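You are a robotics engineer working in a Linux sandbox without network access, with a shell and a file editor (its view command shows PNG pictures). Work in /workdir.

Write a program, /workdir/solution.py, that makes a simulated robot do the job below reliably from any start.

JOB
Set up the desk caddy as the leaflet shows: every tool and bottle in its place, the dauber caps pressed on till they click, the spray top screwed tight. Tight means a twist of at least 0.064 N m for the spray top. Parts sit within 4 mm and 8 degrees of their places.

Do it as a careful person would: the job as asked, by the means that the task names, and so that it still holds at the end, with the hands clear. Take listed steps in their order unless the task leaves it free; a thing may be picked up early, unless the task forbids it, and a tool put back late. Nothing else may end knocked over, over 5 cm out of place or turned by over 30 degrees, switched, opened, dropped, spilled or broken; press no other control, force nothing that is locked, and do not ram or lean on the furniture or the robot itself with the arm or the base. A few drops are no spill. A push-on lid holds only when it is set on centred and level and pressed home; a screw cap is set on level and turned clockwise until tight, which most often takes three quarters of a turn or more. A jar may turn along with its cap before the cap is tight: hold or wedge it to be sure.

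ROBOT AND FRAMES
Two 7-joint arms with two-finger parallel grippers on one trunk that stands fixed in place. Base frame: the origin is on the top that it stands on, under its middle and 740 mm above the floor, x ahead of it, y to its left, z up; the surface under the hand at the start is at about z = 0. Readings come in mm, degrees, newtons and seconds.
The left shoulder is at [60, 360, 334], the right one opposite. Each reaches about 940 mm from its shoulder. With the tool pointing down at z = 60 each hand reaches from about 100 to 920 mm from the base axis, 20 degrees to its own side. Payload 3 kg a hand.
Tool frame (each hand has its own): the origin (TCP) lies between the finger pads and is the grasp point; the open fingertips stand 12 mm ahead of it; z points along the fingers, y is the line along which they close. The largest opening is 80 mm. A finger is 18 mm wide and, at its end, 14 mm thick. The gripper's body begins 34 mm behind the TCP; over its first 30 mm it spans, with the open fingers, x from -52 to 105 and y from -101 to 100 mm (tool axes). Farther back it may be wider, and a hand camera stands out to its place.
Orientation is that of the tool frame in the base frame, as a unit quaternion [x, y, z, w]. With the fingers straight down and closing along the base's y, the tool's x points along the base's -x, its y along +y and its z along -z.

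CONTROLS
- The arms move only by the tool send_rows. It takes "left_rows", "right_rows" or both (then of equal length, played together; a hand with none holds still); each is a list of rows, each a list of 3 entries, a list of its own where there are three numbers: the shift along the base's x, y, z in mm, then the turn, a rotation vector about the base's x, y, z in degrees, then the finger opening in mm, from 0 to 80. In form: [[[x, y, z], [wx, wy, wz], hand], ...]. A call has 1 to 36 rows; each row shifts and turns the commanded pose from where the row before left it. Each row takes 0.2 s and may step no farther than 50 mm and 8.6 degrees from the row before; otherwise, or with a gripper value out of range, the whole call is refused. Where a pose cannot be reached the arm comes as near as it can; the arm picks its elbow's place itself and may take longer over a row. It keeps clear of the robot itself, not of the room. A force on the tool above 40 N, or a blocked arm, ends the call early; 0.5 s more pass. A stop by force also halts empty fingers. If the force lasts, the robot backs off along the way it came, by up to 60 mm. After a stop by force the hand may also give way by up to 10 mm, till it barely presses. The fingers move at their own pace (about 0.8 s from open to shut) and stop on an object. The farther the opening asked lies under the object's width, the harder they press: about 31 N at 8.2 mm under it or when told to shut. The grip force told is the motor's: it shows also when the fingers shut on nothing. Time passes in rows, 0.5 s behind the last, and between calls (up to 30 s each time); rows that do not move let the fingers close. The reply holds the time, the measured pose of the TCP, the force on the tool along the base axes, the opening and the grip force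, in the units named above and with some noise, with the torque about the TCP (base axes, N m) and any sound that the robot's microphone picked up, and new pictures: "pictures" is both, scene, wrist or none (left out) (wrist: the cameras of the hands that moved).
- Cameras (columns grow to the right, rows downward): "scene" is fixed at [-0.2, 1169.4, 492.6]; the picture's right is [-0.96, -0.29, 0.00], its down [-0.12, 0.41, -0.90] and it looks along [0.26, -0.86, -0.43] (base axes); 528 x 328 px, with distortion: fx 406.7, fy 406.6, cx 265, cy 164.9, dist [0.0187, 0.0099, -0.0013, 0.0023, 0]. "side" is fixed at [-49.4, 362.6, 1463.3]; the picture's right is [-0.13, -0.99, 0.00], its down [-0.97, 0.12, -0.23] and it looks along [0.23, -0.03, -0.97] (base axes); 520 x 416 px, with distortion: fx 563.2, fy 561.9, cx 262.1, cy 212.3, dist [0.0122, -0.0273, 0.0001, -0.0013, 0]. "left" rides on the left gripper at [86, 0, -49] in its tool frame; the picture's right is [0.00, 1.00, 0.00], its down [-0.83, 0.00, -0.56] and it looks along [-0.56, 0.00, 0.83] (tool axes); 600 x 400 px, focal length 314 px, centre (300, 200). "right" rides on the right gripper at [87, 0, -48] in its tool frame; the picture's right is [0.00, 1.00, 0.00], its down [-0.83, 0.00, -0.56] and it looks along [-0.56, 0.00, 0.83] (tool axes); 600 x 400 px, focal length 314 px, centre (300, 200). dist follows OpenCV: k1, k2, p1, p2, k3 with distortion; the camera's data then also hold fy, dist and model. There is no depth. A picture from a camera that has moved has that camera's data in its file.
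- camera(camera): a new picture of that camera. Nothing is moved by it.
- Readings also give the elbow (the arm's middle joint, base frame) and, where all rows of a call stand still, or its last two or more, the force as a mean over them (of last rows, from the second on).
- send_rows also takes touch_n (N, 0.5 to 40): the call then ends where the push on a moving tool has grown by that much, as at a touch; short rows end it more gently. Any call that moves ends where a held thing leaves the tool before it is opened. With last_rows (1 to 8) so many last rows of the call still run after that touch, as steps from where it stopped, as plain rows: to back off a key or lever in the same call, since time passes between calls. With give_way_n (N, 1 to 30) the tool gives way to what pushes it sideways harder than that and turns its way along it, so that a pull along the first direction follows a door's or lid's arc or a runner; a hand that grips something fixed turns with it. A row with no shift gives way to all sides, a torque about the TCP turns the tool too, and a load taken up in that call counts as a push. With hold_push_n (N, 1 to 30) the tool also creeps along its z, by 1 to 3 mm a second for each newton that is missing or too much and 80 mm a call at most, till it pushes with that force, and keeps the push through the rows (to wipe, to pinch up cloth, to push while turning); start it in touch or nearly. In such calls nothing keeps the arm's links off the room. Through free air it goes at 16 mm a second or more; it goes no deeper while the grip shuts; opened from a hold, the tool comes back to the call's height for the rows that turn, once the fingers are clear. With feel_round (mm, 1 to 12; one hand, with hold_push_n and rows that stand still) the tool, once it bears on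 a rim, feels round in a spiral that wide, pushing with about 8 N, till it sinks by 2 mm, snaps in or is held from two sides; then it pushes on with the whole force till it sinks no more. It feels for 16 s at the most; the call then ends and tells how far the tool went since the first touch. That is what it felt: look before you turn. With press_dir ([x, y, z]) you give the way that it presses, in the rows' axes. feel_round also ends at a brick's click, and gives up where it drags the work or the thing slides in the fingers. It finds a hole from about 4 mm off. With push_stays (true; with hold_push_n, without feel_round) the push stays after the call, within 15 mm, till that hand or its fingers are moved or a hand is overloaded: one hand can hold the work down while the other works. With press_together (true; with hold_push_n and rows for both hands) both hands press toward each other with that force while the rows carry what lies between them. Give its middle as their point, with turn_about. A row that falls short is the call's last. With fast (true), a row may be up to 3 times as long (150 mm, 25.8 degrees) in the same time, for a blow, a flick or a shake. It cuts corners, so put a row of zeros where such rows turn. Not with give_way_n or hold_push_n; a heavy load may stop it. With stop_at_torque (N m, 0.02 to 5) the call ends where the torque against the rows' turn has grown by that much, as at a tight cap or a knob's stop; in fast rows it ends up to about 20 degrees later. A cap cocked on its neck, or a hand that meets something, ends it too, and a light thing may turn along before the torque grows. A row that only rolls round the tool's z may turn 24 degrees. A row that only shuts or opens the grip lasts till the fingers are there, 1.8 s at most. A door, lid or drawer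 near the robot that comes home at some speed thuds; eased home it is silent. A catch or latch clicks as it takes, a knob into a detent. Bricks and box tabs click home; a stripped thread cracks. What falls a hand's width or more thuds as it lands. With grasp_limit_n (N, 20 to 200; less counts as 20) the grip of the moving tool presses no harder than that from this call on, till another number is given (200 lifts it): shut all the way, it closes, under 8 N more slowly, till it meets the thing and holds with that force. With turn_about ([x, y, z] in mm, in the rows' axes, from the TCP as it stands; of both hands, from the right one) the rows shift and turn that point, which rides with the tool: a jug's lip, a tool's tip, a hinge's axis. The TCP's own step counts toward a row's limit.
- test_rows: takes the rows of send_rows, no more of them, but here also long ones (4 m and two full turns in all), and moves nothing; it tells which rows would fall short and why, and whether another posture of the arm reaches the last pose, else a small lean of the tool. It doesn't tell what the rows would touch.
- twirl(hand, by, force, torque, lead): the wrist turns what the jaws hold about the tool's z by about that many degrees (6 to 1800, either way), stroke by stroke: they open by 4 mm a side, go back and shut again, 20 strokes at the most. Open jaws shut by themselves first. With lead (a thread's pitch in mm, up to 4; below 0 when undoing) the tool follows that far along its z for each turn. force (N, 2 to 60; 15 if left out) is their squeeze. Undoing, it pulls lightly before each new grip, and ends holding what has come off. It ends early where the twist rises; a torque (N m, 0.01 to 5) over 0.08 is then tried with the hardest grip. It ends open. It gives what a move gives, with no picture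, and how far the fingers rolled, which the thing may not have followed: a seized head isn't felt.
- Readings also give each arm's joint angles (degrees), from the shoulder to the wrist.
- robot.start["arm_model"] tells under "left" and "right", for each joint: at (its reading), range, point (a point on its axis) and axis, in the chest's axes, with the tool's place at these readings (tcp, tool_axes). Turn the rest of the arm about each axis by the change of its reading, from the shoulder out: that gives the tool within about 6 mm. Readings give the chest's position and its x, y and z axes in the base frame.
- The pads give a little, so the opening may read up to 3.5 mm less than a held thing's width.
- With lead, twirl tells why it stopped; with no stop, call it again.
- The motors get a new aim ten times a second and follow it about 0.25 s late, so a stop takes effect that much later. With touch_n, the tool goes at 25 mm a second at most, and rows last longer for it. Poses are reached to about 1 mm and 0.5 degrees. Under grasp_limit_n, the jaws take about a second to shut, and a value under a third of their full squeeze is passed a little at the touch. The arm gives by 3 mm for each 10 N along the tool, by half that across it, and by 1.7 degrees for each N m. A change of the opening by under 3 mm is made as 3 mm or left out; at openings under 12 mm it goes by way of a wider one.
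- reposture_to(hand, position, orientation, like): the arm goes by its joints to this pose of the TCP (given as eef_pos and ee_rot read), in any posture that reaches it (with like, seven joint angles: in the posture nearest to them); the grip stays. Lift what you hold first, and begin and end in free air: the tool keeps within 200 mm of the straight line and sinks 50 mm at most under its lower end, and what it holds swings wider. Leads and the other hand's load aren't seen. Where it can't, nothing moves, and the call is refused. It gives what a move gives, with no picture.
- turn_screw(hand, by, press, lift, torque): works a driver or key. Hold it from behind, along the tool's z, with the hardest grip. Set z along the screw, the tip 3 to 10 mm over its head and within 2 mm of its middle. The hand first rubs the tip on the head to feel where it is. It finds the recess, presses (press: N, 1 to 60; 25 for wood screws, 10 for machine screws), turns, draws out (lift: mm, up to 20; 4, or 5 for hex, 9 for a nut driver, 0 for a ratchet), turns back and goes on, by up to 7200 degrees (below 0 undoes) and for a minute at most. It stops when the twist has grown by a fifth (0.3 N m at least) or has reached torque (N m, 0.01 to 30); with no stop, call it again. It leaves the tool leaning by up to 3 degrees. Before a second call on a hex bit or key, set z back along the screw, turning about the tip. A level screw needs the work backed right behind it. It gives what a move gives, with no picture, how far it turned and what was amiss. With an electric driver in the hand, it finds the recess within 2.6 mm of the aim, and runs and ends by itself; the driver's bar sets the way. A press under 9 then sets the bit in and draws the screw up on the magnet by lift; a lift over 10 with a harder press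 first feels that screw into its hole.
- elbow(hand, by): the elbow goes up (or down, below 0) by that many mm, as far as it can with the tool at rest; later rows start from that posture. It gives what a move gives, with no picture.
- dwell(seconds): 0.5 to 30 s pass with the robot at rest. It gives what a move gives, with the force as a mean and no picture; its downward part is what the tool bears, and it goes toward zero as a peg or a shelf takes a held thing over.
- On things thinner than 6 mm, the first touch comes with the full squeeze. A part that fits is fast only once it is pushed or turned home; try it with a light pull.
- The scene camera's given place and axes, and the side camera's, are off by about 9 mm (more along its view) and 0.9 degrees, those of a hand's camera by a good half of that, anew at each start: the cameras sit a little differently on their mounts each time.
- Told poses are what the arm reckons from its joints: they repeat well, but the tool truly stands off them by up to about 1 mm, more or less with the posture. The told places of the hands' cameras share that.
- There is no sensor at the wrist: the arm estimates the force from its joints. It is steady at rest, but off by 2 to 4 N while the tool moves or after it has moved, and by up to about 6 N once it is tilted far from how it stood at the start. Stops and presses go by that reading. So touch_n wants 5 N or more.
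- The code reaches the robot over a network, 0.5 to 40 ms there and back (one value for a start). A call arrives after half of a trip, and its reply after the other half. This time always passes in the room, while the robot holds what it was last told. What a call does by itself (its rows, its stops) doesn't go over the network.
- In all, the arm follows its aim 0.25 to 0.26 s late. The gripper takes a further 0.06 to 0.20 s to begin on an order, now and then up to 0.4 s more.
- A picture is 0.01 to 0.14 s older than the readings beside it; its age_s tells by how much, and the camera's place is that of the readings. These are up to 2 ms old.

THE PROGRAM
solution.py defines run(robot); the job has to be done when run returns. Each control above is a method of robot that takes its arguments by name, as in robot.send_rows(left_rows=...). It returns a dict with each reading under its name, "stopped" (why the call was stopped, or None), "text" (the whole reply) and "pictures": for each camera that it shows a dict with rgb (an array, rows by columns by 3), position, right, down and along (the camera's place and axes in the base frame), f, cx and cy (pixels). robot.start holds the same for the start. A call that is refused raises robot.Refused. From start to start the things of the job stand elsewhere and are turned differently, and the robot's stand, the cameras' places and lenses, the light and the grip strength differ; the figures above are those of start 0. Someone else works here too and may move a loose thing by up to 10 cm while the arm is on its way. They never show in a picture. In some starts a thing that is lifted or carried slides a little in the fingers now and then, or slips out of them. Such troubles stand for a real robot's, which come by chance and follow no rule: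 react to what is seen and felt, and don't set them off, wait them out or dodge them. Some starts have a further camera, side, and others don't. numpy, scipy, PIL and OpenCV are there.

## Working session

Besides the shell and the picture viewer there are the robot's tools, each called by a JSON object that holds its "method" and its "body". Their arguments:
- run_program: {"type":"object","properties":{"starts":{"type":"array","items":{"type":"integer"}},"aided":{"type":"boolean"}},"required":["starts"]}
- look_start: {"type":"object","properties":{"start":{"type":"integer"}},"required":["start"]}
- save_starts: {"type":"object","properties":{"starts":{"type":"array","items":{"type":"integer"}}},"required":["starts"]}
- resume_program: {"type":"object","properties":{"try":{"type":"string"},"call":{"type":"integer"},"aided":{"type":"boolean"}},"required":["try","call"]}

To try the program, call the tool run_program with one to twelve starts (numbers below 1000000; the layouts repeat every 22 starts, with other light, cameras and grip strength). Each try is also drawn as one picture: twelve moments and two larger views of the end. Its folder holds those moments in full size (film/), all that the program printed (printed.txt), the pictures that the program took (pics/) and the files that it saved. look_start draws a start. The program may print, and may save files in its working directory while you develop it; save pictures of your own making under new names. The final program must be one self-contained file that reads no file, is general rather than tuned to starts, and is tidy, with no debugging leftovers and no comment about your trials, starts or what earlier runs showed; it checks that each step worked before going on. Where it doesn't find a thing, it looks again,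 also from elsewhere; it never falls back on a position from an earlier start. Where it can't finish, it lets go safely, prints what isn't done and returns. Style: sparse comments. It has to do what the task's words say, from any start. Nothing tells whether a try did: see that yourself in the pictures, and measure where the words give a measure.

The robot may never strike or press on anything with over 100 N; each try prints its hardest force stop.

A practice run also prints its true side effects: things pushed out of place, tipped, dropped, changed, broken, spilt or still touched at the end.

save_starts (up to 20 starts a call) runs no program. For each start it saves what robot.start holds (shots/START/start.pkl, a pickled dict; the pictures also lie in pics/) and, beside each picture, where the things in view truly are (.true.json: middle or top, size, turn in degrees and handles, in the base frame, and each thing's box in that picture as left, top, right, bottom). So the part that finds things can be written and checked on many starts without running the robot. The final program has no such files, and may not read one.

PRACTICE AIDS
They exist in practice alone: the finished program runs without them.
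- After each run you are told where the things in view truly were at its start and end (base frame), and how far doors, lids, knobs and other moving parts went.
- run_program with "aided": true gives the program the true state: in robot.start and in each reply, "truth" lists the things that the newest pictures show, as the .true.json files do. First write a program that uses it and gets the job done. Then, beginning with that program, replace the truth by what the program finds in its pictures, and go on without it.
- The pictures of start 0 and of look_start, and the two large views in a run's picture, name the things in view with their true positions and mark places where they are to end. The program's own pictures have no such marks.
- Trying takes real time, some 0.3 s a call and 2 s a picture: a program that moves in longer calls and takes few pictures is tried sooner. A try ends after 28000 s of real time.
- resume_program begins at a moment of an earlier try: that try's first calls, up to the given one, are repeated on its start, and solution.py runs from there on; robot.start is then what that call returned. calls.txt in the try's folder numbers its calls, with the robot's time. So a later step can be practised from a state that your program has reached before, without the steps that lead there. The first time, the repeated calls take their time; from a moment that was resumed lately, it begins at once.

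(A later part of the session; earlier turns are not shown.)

View /workdir/view/a.png

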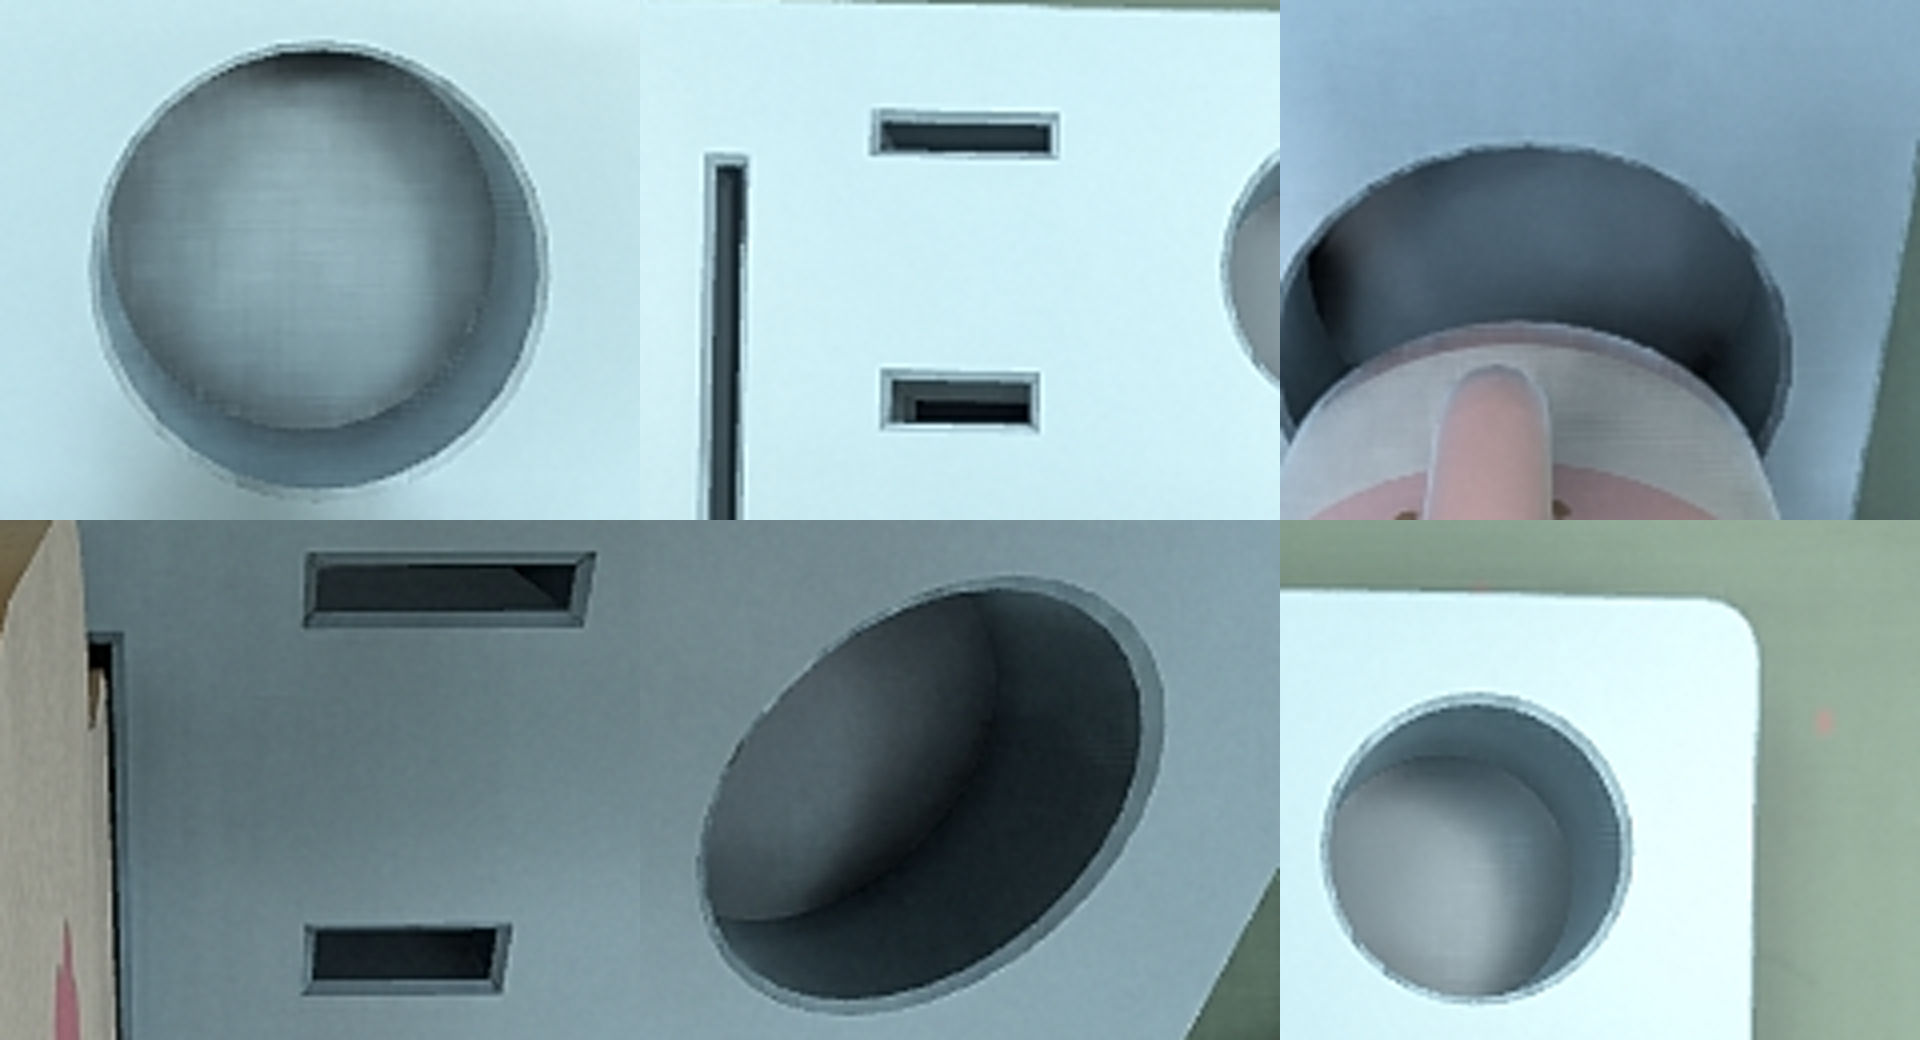

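```bash
cd /workdir; ls; ls src dev runs shots | head -150
```

```text
dev
pics
runs
shots
solution.py
src
start0
view
dev:
base0.py
build.py
cal0.py
cal2.pkl
exp1.py
exp10.py
exp2.py
exp3.py
exp4.py
exp5.py
exp6.py
exp7.py
exp8.py
exp9.py
exp_survey.py
geo.py
hl.py
kin0.py
lg.py
mosaic.py
ortho.py
pv.py
rec.py
tab.py

runs:
002_start1
004_start0
005_start0
006_start2
007_start2
008_start46
009_start44
009_start45
009_start48
009_start50
009_start52
009_start54
009_start56
009_start57
009_start60
009_start63
009_start65
010_start56
011_start56
012_start56
013_start56
014_start56
015_start56
016_start56
017_start56
018_start56
019_start56
020_start56
021_start56
022_start56
023_start56
024_start100
024_start12
024_start122
024_start144
024_start166
024_start34
024_start56
024_start78
025_start78

shots:
0
1
10
11
12
13
14
15
16
17
18
19
2
20
21
22
23
24
25
26
27
28
29
3
30
31
32
33
34
35
36
37
38
39
4
5
6
7
8
9

src:
10_kin.py
```

```bash
cd /workdir; cat src/10_kin.py; cat dev/build.py dev/rec.py dev/lg.py dev/pv.py
```

```text
import cv2
import numpy as np
from scipy import ndimage
from scipy.spatial.transform import Rotation

HANDS = ("left", "right")
UP = np.array([0.0, 0.0, 1.0])
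DOWN = np.diag([-1.0, 1.0, -1.0])


# ---------------------------------------------------------------- geometry

def turn(axis, degrees):
    """Rotation about a unit axis; degrees may be an array."""
    k = np.cross(np.eye(3), np.asarray(axis, float))
    a = np.radians(degrees)[..., None, None]
    return np.eye(3) + np.sin(a) * k + (1 - np.cos(a)) * (k @ k)


def rx(degrees):
    return turn((1, 0, 0), degrees)


def ry(degrees):
    return turn((0, 1, 0), degrees)


def rz(degrees):
    return turn((0, 0, 1), degrees)


def rotvec(R):
    return Rotation.from_matrix(R).as_rotvec(degrees=True)


def rotmat(v):
    return Rotation.from_rotvec(v, degrees=True).as_matrix()


def norm(v):
    return np.linalg.norm(v, axis=-1)


def unit(v):
    return v / np.maximum(norm(v), 1e-9)[..., None]


def wrap(degrees):
    return (degrees + 180) % 360 - 180


def heading(v):
    return np.degrees(np.arctan2(v[1], v[0]))


class Pose:
    def __init__(self, p=(0, 0, 0), R=np.eye(3)):
        self.p, self.R = np.array(p, float), np.array(R, float)

    def __matmul__(self, other):
        return Pose(self.p + self.R @ other.p, self.R @ other.R)

    def __call__(self, points):
        return np.asarray(points, float) @ self.R.T + self.p

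    def inv(self):
        return Pose(-self.p @ self.R, self.R.T)

    def shifted(self, by):
        return Pose(self.p + by, self.R)

    def raised(self, by):
        return self.shifted(UP * by)

    def at_height(self, z):
        return self.raised(z - self.p[2])

    def nudged(self, x):
        """Shifted by x[:3] and turned by x[3:], both in its own axes."""
        return self @ Pose(x[:3], rotmat(x[3:6]))

    def towards(self, other, share):
        return Pose(self.p + share * (other.p - self.p), rotmat(share * rotvec(other.R @ self.R.T)) @ self.R)

    def tilt(self):
        return np.degrees(np.arccos(np.clip(self.R[2, 2], -1, 1)))


def flat_pose(x, y, z=0.0, yaw=0.0):
    return Pose((x, y, z), rz(yaw))


def tool_axes(yaw, lean=0.0):
    """Fingers down, camera looking towards yaw; a positive lean moves the wrist that way."""
    return rz(yaw) @ ry(lean) @ DOWN


def steps_between(a, b, mm=45.0, degrees=8.0):
    return max(1, int(np.ceil(max(norm(b.p - a.p) / mm, norm(rotvec(b.R @ a.R.T)) / degrees))))


# ---------------------------------------------------------------- arm model

# link, centre with all joints at zero (from the shoulder), radius
LINK_BALLS = np.array([
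    (0, 0, 0, -290, 85), (0, -85, 0, -290, 85), (0, 0, 0, -210, 65), (1, 0, 0, -140, 62),
    (1, 0, -35, -70, 62), (1, 0, -68, 0, 65), (2, 0, 68, 0, 65), (2, 0, 35, 70, 62), (2, 0, 0, 140, 60),
    (3, 0, 0, 215, 58), (3, 40, 30, 275, 56), (3, 82, 55, 316, 58), (4, 82, -55, 316, 58),
    (4, 35, -30, 365, 56), (4, 0, 0, 420, 58), (5, 0, 0, 475, 56), (5, 0, 50, 535, 42), (5, 0, 80, 590, 34),
    (5, 0, 85, 645, 36), (5, 0, 78, 700, 52), (6, 0, 0, 700, 54), (6, -50, 0, 690, 48), (6, -88, 0, 680, 48),
    (7, -88, 0, 745, 46), (7, -88, 0, 780, 46)], float)


class Chain:
    """Kinematics of one arm; every method takes a batch of postures."""

    def __init__(self, model, chest):
        point, axis = np.array(model["point"], float), unit(np.array(model["axis"], float))
        tcp = np.array(model["tcp"], float)
        for j, angle in enumerate(model["at"]):
            R, c = turn(axis[j], -angle), point[j].copy()
            point[j:], axis[j:], tcp = (point[j:] - c) @ R.T + c, axis[j:] @ R.T, R @ (tcp - c) + c
        self.point, self.axis, self.tcp = point + chest, np.round(axis), tcp + chest
        self.low, self.high = np.array(model["range"], float).T
        self.shoulder = self.point[0]

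    def links(self, q):
        R, t = [np.tile(np.eye(3), (len(q), 1, 1))], [np.zeros((len(q), 3))]
        for j in range(7):
            pivot = R[-1] @ self.point[j] + t[-1]
            R.append(R[-1] @ turn(self.axis[j], q[:, j]))
            t.append(pivot - R[-1] @ self.point[j])
        return np.stack(R, 1), np.stack(t, 1)

    def tool(self, q):
        R, t = self.links(q)
        return R[:, 7] @ self.tcp + t[:, 7], R[:, 7]

    def balls(self, q):
        R, t = self.links(q)
        link = LINK_BALLS[:, 0].astype(int)
        return np.einsum("nkij,kj->nki", R[:, link], LINK_BALLS[:, 1:4] + self.shoulder) + t[:, link]

    def solve(self, q, p, R, rounds):
        """Least-motion steps to the poses, as the robot's own controller makes them."""
        for _ in range(rounds):
            Rs, ts = self.links(q)
            tcp = Rs[:, 7] @ self.tcp + ts[:, 7]
            axes = np.einsum("nkij,kj->nki", Rs[:, :7], self.axis)
            pivots = np.einsum("nkij,kj->nki", Rs[:, :7], self.point) + ts[:, :7]
            J = np.concatenate([np.cross(axes, tcp[:, None] - pivots) / 1000, axes], 2)
            miss = np.c_[(p - tcp) / 1000, np.radians(rotvec(R @ Rs[:, 7].transpose(0, 2, 1)))]
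            gain = np.linalg.solve(J.transpose(0, 2, 1) @ J + 2e-4 * np.eye(6), miss[..., None])
            step = np.degrees(J @ gain)[..., 0]
            q = np.clip(q + step / np.maximum(1, abs(step).max(1) / 20)[:, None], self.low, self.high)
        tcp, axes = self.tool(q)
        return q, (norm(p - tcp) < 1.5) & (norm(rotvec(R @ axes.transpose(0, 2, 1))) < 0.7)

    def postures(self, p, R, swivels=(0, -25, 25, -55, 55, -90, 90)):
        """Several postures for each pose, shaped (poses, swivels, 7), and which of them reach it."""
        p, R = np.repeat(p, len(swivels), 0), np.repeat(R, len(swivels), 0)
        swivel = np.tile(swivels, len(p) // len(swivels))
        sense = self.axis[0, 2]
        wrist = p - 150 * R[:, :, 2] - self.shoulder
        bearing = np.degrees(np.arctan2(wrist[:, 1], wrist[:, 0]))
        far = np.clip((norm(wrist) - 300) / 500, 0, 1)
        q = np.c_[sense * bearing - 0.8 * swivel, -15 + 70 * far, swivel, 160 - 100 * far,
                  0 * far, 35 + 35 * far, 0 * far]
        local = self.tool(q)[1].transpose(0, 2, 1) @ R
        roll = sense * np.degrees(np.arctan2(local[:, 1, 0] - local[:, 0, 1], local[:, 0, 0] + local[:, 1, 1]))
        middle = (self.low[6] + self.high[6]) / 2
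        q[:, 6] = middle + wrap(roll - middle)
        q, ok = self.solve(q, p, R, 16)
        return q.reshape(-1, len(swivels), 7), ok.reshape(-1, len(swivels))

    def slack(self, q):
        return np.minimum(q - self.low, self.high - q).min(-1)
"""build.py final | dev [extra files...] | only file1 file2 ..."""
import sys,glob
mode=sys.argv[1];extra=sys.argv[2:]
parts=sorted(glob.glob('/workdir/src/*.py')) if mode!='only' else []
parts+=extra
if mode!='final': parts.append('/workdir/dev/rec.py')
open('/workdir/solution.py','w').write('\n\n'.join(open(p).read().strip('\n')+'\n' for p in parts))


import pickle as _pickle, traceback as _tb
class _Rec:
    def __init__(s,robot):
        s.r=robot; s.start=robot.start; s.Refused=robot.Refused; s.log=[s.strip(robot.start)]
    def strip(s,r):
        r=dict(r); r['pictures']={c:{**p,'rgb':cv2.imencode('.png',p['rgb'],[cv2.IMWRITE_PNG_COMPRESSION,1])[1]} for c,p in (r.get('pictures') or {}).items()}; return r
    def __getattr__(s,n):
        f=getattr(s.r,n)
        def g(**k):
            try: r=f(**k)
            except s.Refused as e:
                s.log.append({'call':(n,k),'refused':str(e)}); raise
            s.log.append({**s.strip(r),'call':(n,k)}); return r
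        return g
_run=run
LOG=None
def run(robot):
    global LOG
    np.set_printoptions(suppress=True,precision=2,linewidth=170)
    robot=_Rec(robot); LOG=robot.log
    try: _run(robot)
    finally: _pickle.dump(robot.log,open('log.pkl','wb'))
import pickle,cv2,numpy as np,glob,sys
sys.path.insert(0,'/workdir/dev')
from mosaic import mosaic
np.set_printoptions(suppress=True,precision=2,linewidth=170)
def load(run):
    L=pickle.load(open(f'{run}/log.pkl','rb'))
    for r in L:
        for p in (r.get('pictures') or {}).values(): p['rgb']=cv2.imdecode(p['rgb'],1)
    return L
def shots(L):
    return [(i,h,r) for i,r in enumerate(L) for h in (r.get('pictures') or {}) if i and h in('left','right')]
SURV=sorted(glob.glob('/workdir/runs/00[89]_start*'))
"""pv.py run [cols] [scale] [indices...]: mosaic of the hand pictures of a run"""
import sys; sys.path.insert(0,'/workdir/dev')
from lg import *
run=sorted(glob.glob('/workdir/runs/'+sys.argv[1]+'*'))[-1];L=load(run)
S=[(i,h,r['pictures'][h]['rgb'][...,::-1]) for i,h,r in shots(L)]
if len(sys.argv)>4:
    want=set()
    for a in sys.argv[4:]:
        lo,_,hi=a.partition('-');want|=set(range(int(lo),int(hi or lo)+1))
    S=[s for s in S if s[0] in want]
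mosaic([s[2] for s in S],'/workdir/view/a.png',int(sys.argv[2]),float(sys.argv[3]),[f'{i}{h[0]}' for i,h,_ in S])
```

```bash
cd /workdir; cat dev/exp_survey.py; cat dev/cal0.py; cat dev/geo.py dev/mosaic.py
```

```text
def run(robot):
    S=robot.start
    ch={h:Chain(S['arm_model'][h],np.array([0,0,334.])) for h in HANDS}
    st={'r':S}
    def cur(h): return Pose(st['r'][h+'_eef_pos'],Rotation.from_quat(st['r'][h+'_ee_rot']).as_matrix())
    def rows(h,T,hold=0,**k):
        a=cur(h);n=steps_between(a,T)
        st['r']=robot.send_rows(**{h+'_rows':[[((T.p-a.p)/n).tolist(),(rotvec(T.R@a.R.T)/n).tolist(),80]]*n+[[[0,0,0],[0,0,0],80]]*hold},**k)
    def hop(h,T):
        q,ok=ch[h].postures(T.p[None],T.R[None]);q=q[0];ok=ok[0]&(ch[h].slack(q)>4)
        if not ok.any(): print('no ik',h,T.p);return False
        q=q[ok.argmax()]
        t0=st['r']['clock'];q0=np.array(st['r'][h+'_joint angles'])
        try: st['r']=robot.reposture_to(hand=h,position=T.p.tolist(),orientation=Rotation.from_matrix(T.R).as_quat().tolist(),like=q.tolist())
        except robot.Refused as e: print('refused',h,T.p,q,e);return False

        return True
    def shot(h): rows(h,cur(h),2,pictures='wrist')
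    def view(C,yaw,lean):
        R=tool_axes(yaw,lean);return Pose(np.array(C)-R@[86,0,-49],R)
    cad=[t for t in S['truth'] if t['name']=='desk caddy'][0];cx,cy,_=cad['centre']
    for h in HANDS: rows(h,cur(h).at_height(380))
    park={'left':Pose([200,760,380],tool_axes(70)),'right':Pose([200,-760,380],tool_axes(-70))}
    for h in HANDS: hop(h,park[h])
    ys=cy+np.array([-570,-380,-190,0,190,380,570])
    for h in HANDS:
        sg=1 if h=='left' else -1
        Y=sorted([y for y in ys if (y>cy-10 if h=='left' else y<cy+10)],key=lambda y:-sg*y)
        for x,y in [(440,y) for y in Y]+[(200,y) for y in Y[::-1]]:
            for yaw in (0,-sg*35,sg*35,-sg*70):
                if hop(h,view([x,y,420],yaw,34)): shot(h);break
        b=heading(np.array([cx,cy])-ch[h].shoulder[:2])
        for yaw,lean in ((b-50,34),(b+50,34),(b,5),(b,20)):
            R=tool_axes(yaw,lean);T=view(np.array([cx,cy,30])-250*R@[-.563,0,.8265],yaw,lean)
            if hop(h,T.at_height(330)): rows(h,T,3,pictures='wrist');rows(h,T.at_height(330))
        if h==('left' if cy>100 else 'right'):
            if hop(h,Pose([500,cy-55,330],tool_axes(0,-15))): rows(h,Pose([500,cy-55,230],tool_axes(0,-15)),2,pictures='wrist');rows(h,cur(h).at_height(330))
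        hop(h,park[h])
import sys; sys.path.insert(0,'dev')
from geo import *
from scipy.optimize import least_squares
import copy
L=pickle.load(open('runs/006_start2/log.pkl','rb'))
views=[(h,LPic(L[i]['pictures'][h])) for h,rg in(('left',range(3,13)),('right',range(23,33))) for i in rg]
for h,i in (('left',3),('right',23),('left',7),('right',27)):
    p,R=pose(L[i],h); v=LPic(L[i]['pictures'][h]); print(h,((v.C-p)@R).round(2),(v.R@R).round(4).tolist())
def corr(v,c):
    w=copy.copy(v); w.C=v.C+v.R.T@c[:3]; w.R=Rot.from_rotvec(c[3:6],degrees=True).as_matrix()@v.R; w.f=v.f*(1+c[6]/100); return w
wells=np.array([[-92,36,30.5],[-110,-42,21],[15,42,19],[65,42,19],[115,42,19],[15,-40,19],[65,-40,13],[115,-40,17.5]],float)
slots=np.array([[-53,-24,11,4],[-53,-60,13,3],[-21,0,3,57],[0,0,146,78]],float)
def model(g):
    W=g[:24].reshape(8,3);S=g[24:].reshape(4,4);P=[];N=[]
    a=np.arange(32)*np.pi/16;d=np.c_[np.cos(a),np.sin(a)]
    for x,y,r in W: P.append([x,y]+r*d);N.append(-d)
    for k,(x,y,a_,b_) in enumerate(S):
        sg=1 if k==3 else -1
        for s in(-1,1):
            n=max(1,int(slots[k,3]/3));t=np.linspace(-1,1,n+2)[1:-1]*.9;P.append(np.c_[x+s*a_+0*t,y+b_*t]);N.append(np.tile([s*sg,0],(n,1)))
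            n=max(1,int(slots[k,2]/3));t=np.linspace(-1,1,n+2)[1:-1]*.9;P.append(np.c_[x+a_*t,y+s*b_+0*t]);N.append(np.tile([0,s*sg],(n,1)))
    return np.vstack(P),np.vstack(N).astype(float)
def world(P,q):
    c,s=np.cos(np.radians(q[2])),np.sin(np.radians(q[2]))
    return np.c_[q[0]+c*P[:,0]-s*P[:,1],q[1]+s*P[:,0]+c*P[:,1],np.full(len(P),30+q[3])]
def measure(v,A,B,Tn,reach):
    a=v.proj(A);t=v.proj(Tn)-a;t/=np.linalg.norm(t,axis=1)[:,None];n=np.c_[-t[:,1],t[:,0]];n*=np.sign(((v.proj(B)-a)*n).sum(1))[:,None]
    s=np.arange(-reach,reach+.01,.25);g=v.bgr[...,0].astype(np.float32)
    pr=0
    for k in(-1,0,1):
        q=(a[:,None]+s[None,:,None]*n[:,None]+k*t[:,None]-.5).astype(np.float32);pr=pr+cv2.remap(g,q[...,0],q[...,1],cv2.INTER_CUBIC)/3
    d=pr[:,:-4]-pr[:,4:];s=s[2:-2]
    pk=np.zeros_like(d,bool);pk[:,1:-1]=(d[:,1:-1]>=d[:,:-2])&(d[:,1:-1]>d[:,2:])&(d[:,1:-1]>.45*d.max(1,keepdims=True))&(d[:,1:-1]>10)
    k=pk.argmax(1);ok=pk.any(1)&(a[:,0]>8)&(a[:,0]<592)&(a[:,1]>8)&(a[:,1]<392)&((a[:,1]<295)|(abs(a[:,0]-300)<100))
    k=np.clip(k,1,d.shape[1]-2);i=np.arange(len(k));o=s[k]+.25*.5*(d[i,k-1]-d[i,k+1])/np.minimum(d[i,k-1]-2*d[i,k]+d[i,k+1],-1e-6)
    return a+n*o[:,None],n,ok
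g0=np.r_[wells.ravel(),slots.ravel()]
x=np.r_[np.zeros(14),308,130,-90,0,g0]
for it,reach in enumerate((12,9,6,4,3,3,3)):
    P,N=model(x[18:]);q=x[14:18];M=[]
    for h,v in views:
        w=corr(v,x[:7] if h=='left' else x[7:14]);M.append(measure(w,world(P,q),world(P+N*.2,q),world(P+N[:,::-1]*[.2,-.2],q),reach))
    def res(x,parts=False):
        P,N=model(x[18:]);A=world(P,x[14:18]);r=[]
        for (h,v),(m,n,ok) in zip(views,M):
            r.append(((corr(v,x[:7] if h=='left' else x[7:14]).proj(A)-m)*n).sum(1)[ok])
        if parts: return r
        return np.r_[np.concatenate(r),(x[18:]-g0)*(30 if it<2 else .05),x[54:56]*30,x[[6,13]]*(30 if it<4 else .1)]
    x=least_squares(res,x,loss='cauchy',f_scale=reach/6,max_nfev=15).x
    r=res(x,1);print(it,[round(float(np.median(abs(a))),2) for a in r])
np.set_printoptions(suppress=True,precision=2,linewidth=150)
print(x[:7],x[7:14],x[14:18]);print(x[18:42].reshape(8,3));print(x[42:].reshape(4,4))
pickle.dump(x,open('dev/cal2.pkl','wb'))
for (h,v),(m,n,ok) in zip(views,M):
    P,N=model(x[18:]);w=corr(v,x[:7] if h=='left' else x[7:14])
    s=least_squares(lambda q:((w.proj(world(P,q))-m)*n).sum(1)[ok],x[14:18],loss='cauchy',f_scale=.4);print(h,s.x-x[14:18],np.median(abs(s.fun)).round(2))
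import json,cv2,numpy as np
class Pic:
        path=path.replace('.png','')
        s.bgr=cv2.imread(path+'.png'); j=json.load(open(path+'.json')); s.j=j
        s.C=np.array(j['position']); s.R=np.array([j['right'],j['down'],j['along']]); s.f=j['f']; s.c=np.array([j['cx'],j['cy']])
    def ray(s,u,v):
        d=s.R.T@np.array([(u-s.c[0])/s.f,(v-s.c[1])/s.f,1]); return d/np.linalg.norm(d)
    def proj(s,P):
        q=(np.asarray(P,float)-s.C)@s.R.T
        return q[...,:2]/q[...,2:]*s.f+s.c
    def onz(s,u,v,z):
        d=s.ray(u,v); return s.C+d*(z-s.C[2])/d[2]
    def rect(s,o,ex,ey,w,h,res):
        X,Y=np.meshgrid((np.arange(int(w*res))+.5)/res-w/2,(np.arange(int(h*res))+.5)/res-h/2)
        P=np.asarray(o)+X[...,None]*np.asarray(ex)+Y[...,None]*np.asarray(ey)
        uv=s.proj(P).astype(np.float32)-0.5
        return cv2.remap(s.bgr,uv[...,0],uv[...,1],cv2.INTER_CUBIC)
def tri(obs):
    A=np.zeros((3,3));b=np.zeros(3)
    for p,u,v in obs:
        d=p.ray(u,v);M=np.eye(3)-np.outer(d,d);A+=M;b+=M@p.C
    return np.linalg.solve(A,b)
from scipy.spatial.transform import Rotation as Rot
import pickle
class LPic(Pic):
    def __init__(s,p):
        s.bgr=p['rgb'][...,::-1].copy(); s.C=np.array(p['position'],float); s.R=np.array([p['right'],p['down'],p['along']],float); s.f=p['f']; s.c=np.array([p['cx'],p['cy']])
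def pose(r,h): return np.array(r[h+'_eef_pos'],float),Rot.from_quat(r[h+'_ee_rot']).as_matrix()
def grid(im,w,h,res,step,x0=0,y0=0,col=(0,255,255),sy=1):
    im=im.copy(); o=im.copy()
    for v in np.arange(np.ceil((x0-w/2)/step)*step,x0+w/2,step):
        x=int((v-x0+w/2)*res); cv2.line(o,(x,0),(x,im.shape[0]),col,1); cv2.putText(im,'%g'%v,(x+2,12),0,.4,(0,0,255),1)
    for v in np.arange(np.ceil((y0-h/2)/step)*step,y0+h/2,step):
        y=int((v-y0+h/2)*res); cv2.line(o,(0,y),(im.shape[1],y),col,1); cv2.putText(im,'%g'%(v*sy+0),(2,y-2),0,.4,(0,0,255),1)
    return cv2.addWeighted(im,.75,o,.25,0)
import sys,cv2,numpy as np
def mosaic(files,out,cols,scale=1,labels=None):
    ims=[cv2.imread(f) if isinstance(f,str) else f for f in files]
    ims=[i if i is not None else np.zeros((10,10,3),np.uint8) for i in ims]
    if scale!=1: ims=[cv2.resize(i,None,fx=scale,fy=scale,interpolation=cv2.INTER_CUBIC if scale>1 else cv2.INTER_AREA) for i in ims]
    h=max(i.shape[0] for i in ims);w=max(i.shape[1] for i in ims)
    rows=(len(ims)+cols-1)//cols
    M=np.zeros((rows*h,cols*w,3),np.uint8)
    for k,i in enumerate(ims):
        r,c=divmod(k,cols);M[r*h:r*h+i.shape[0],c*w:c*w+i.shape[1]]=i
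        if labels: cv2.putText(M,str(labels[k]),(c*w+4,r*h+16),0,0.55,(0,0,255),2)
    cv2.imwrite(out,M)
if __name__=='__main__':
    mosaic(sys.argv[4:],sys.argv[1],int(sys.argv[2]),float(sys.argv[3]),[f.split('/')[-1][:-4] for f in sys.argv[4:]])
```

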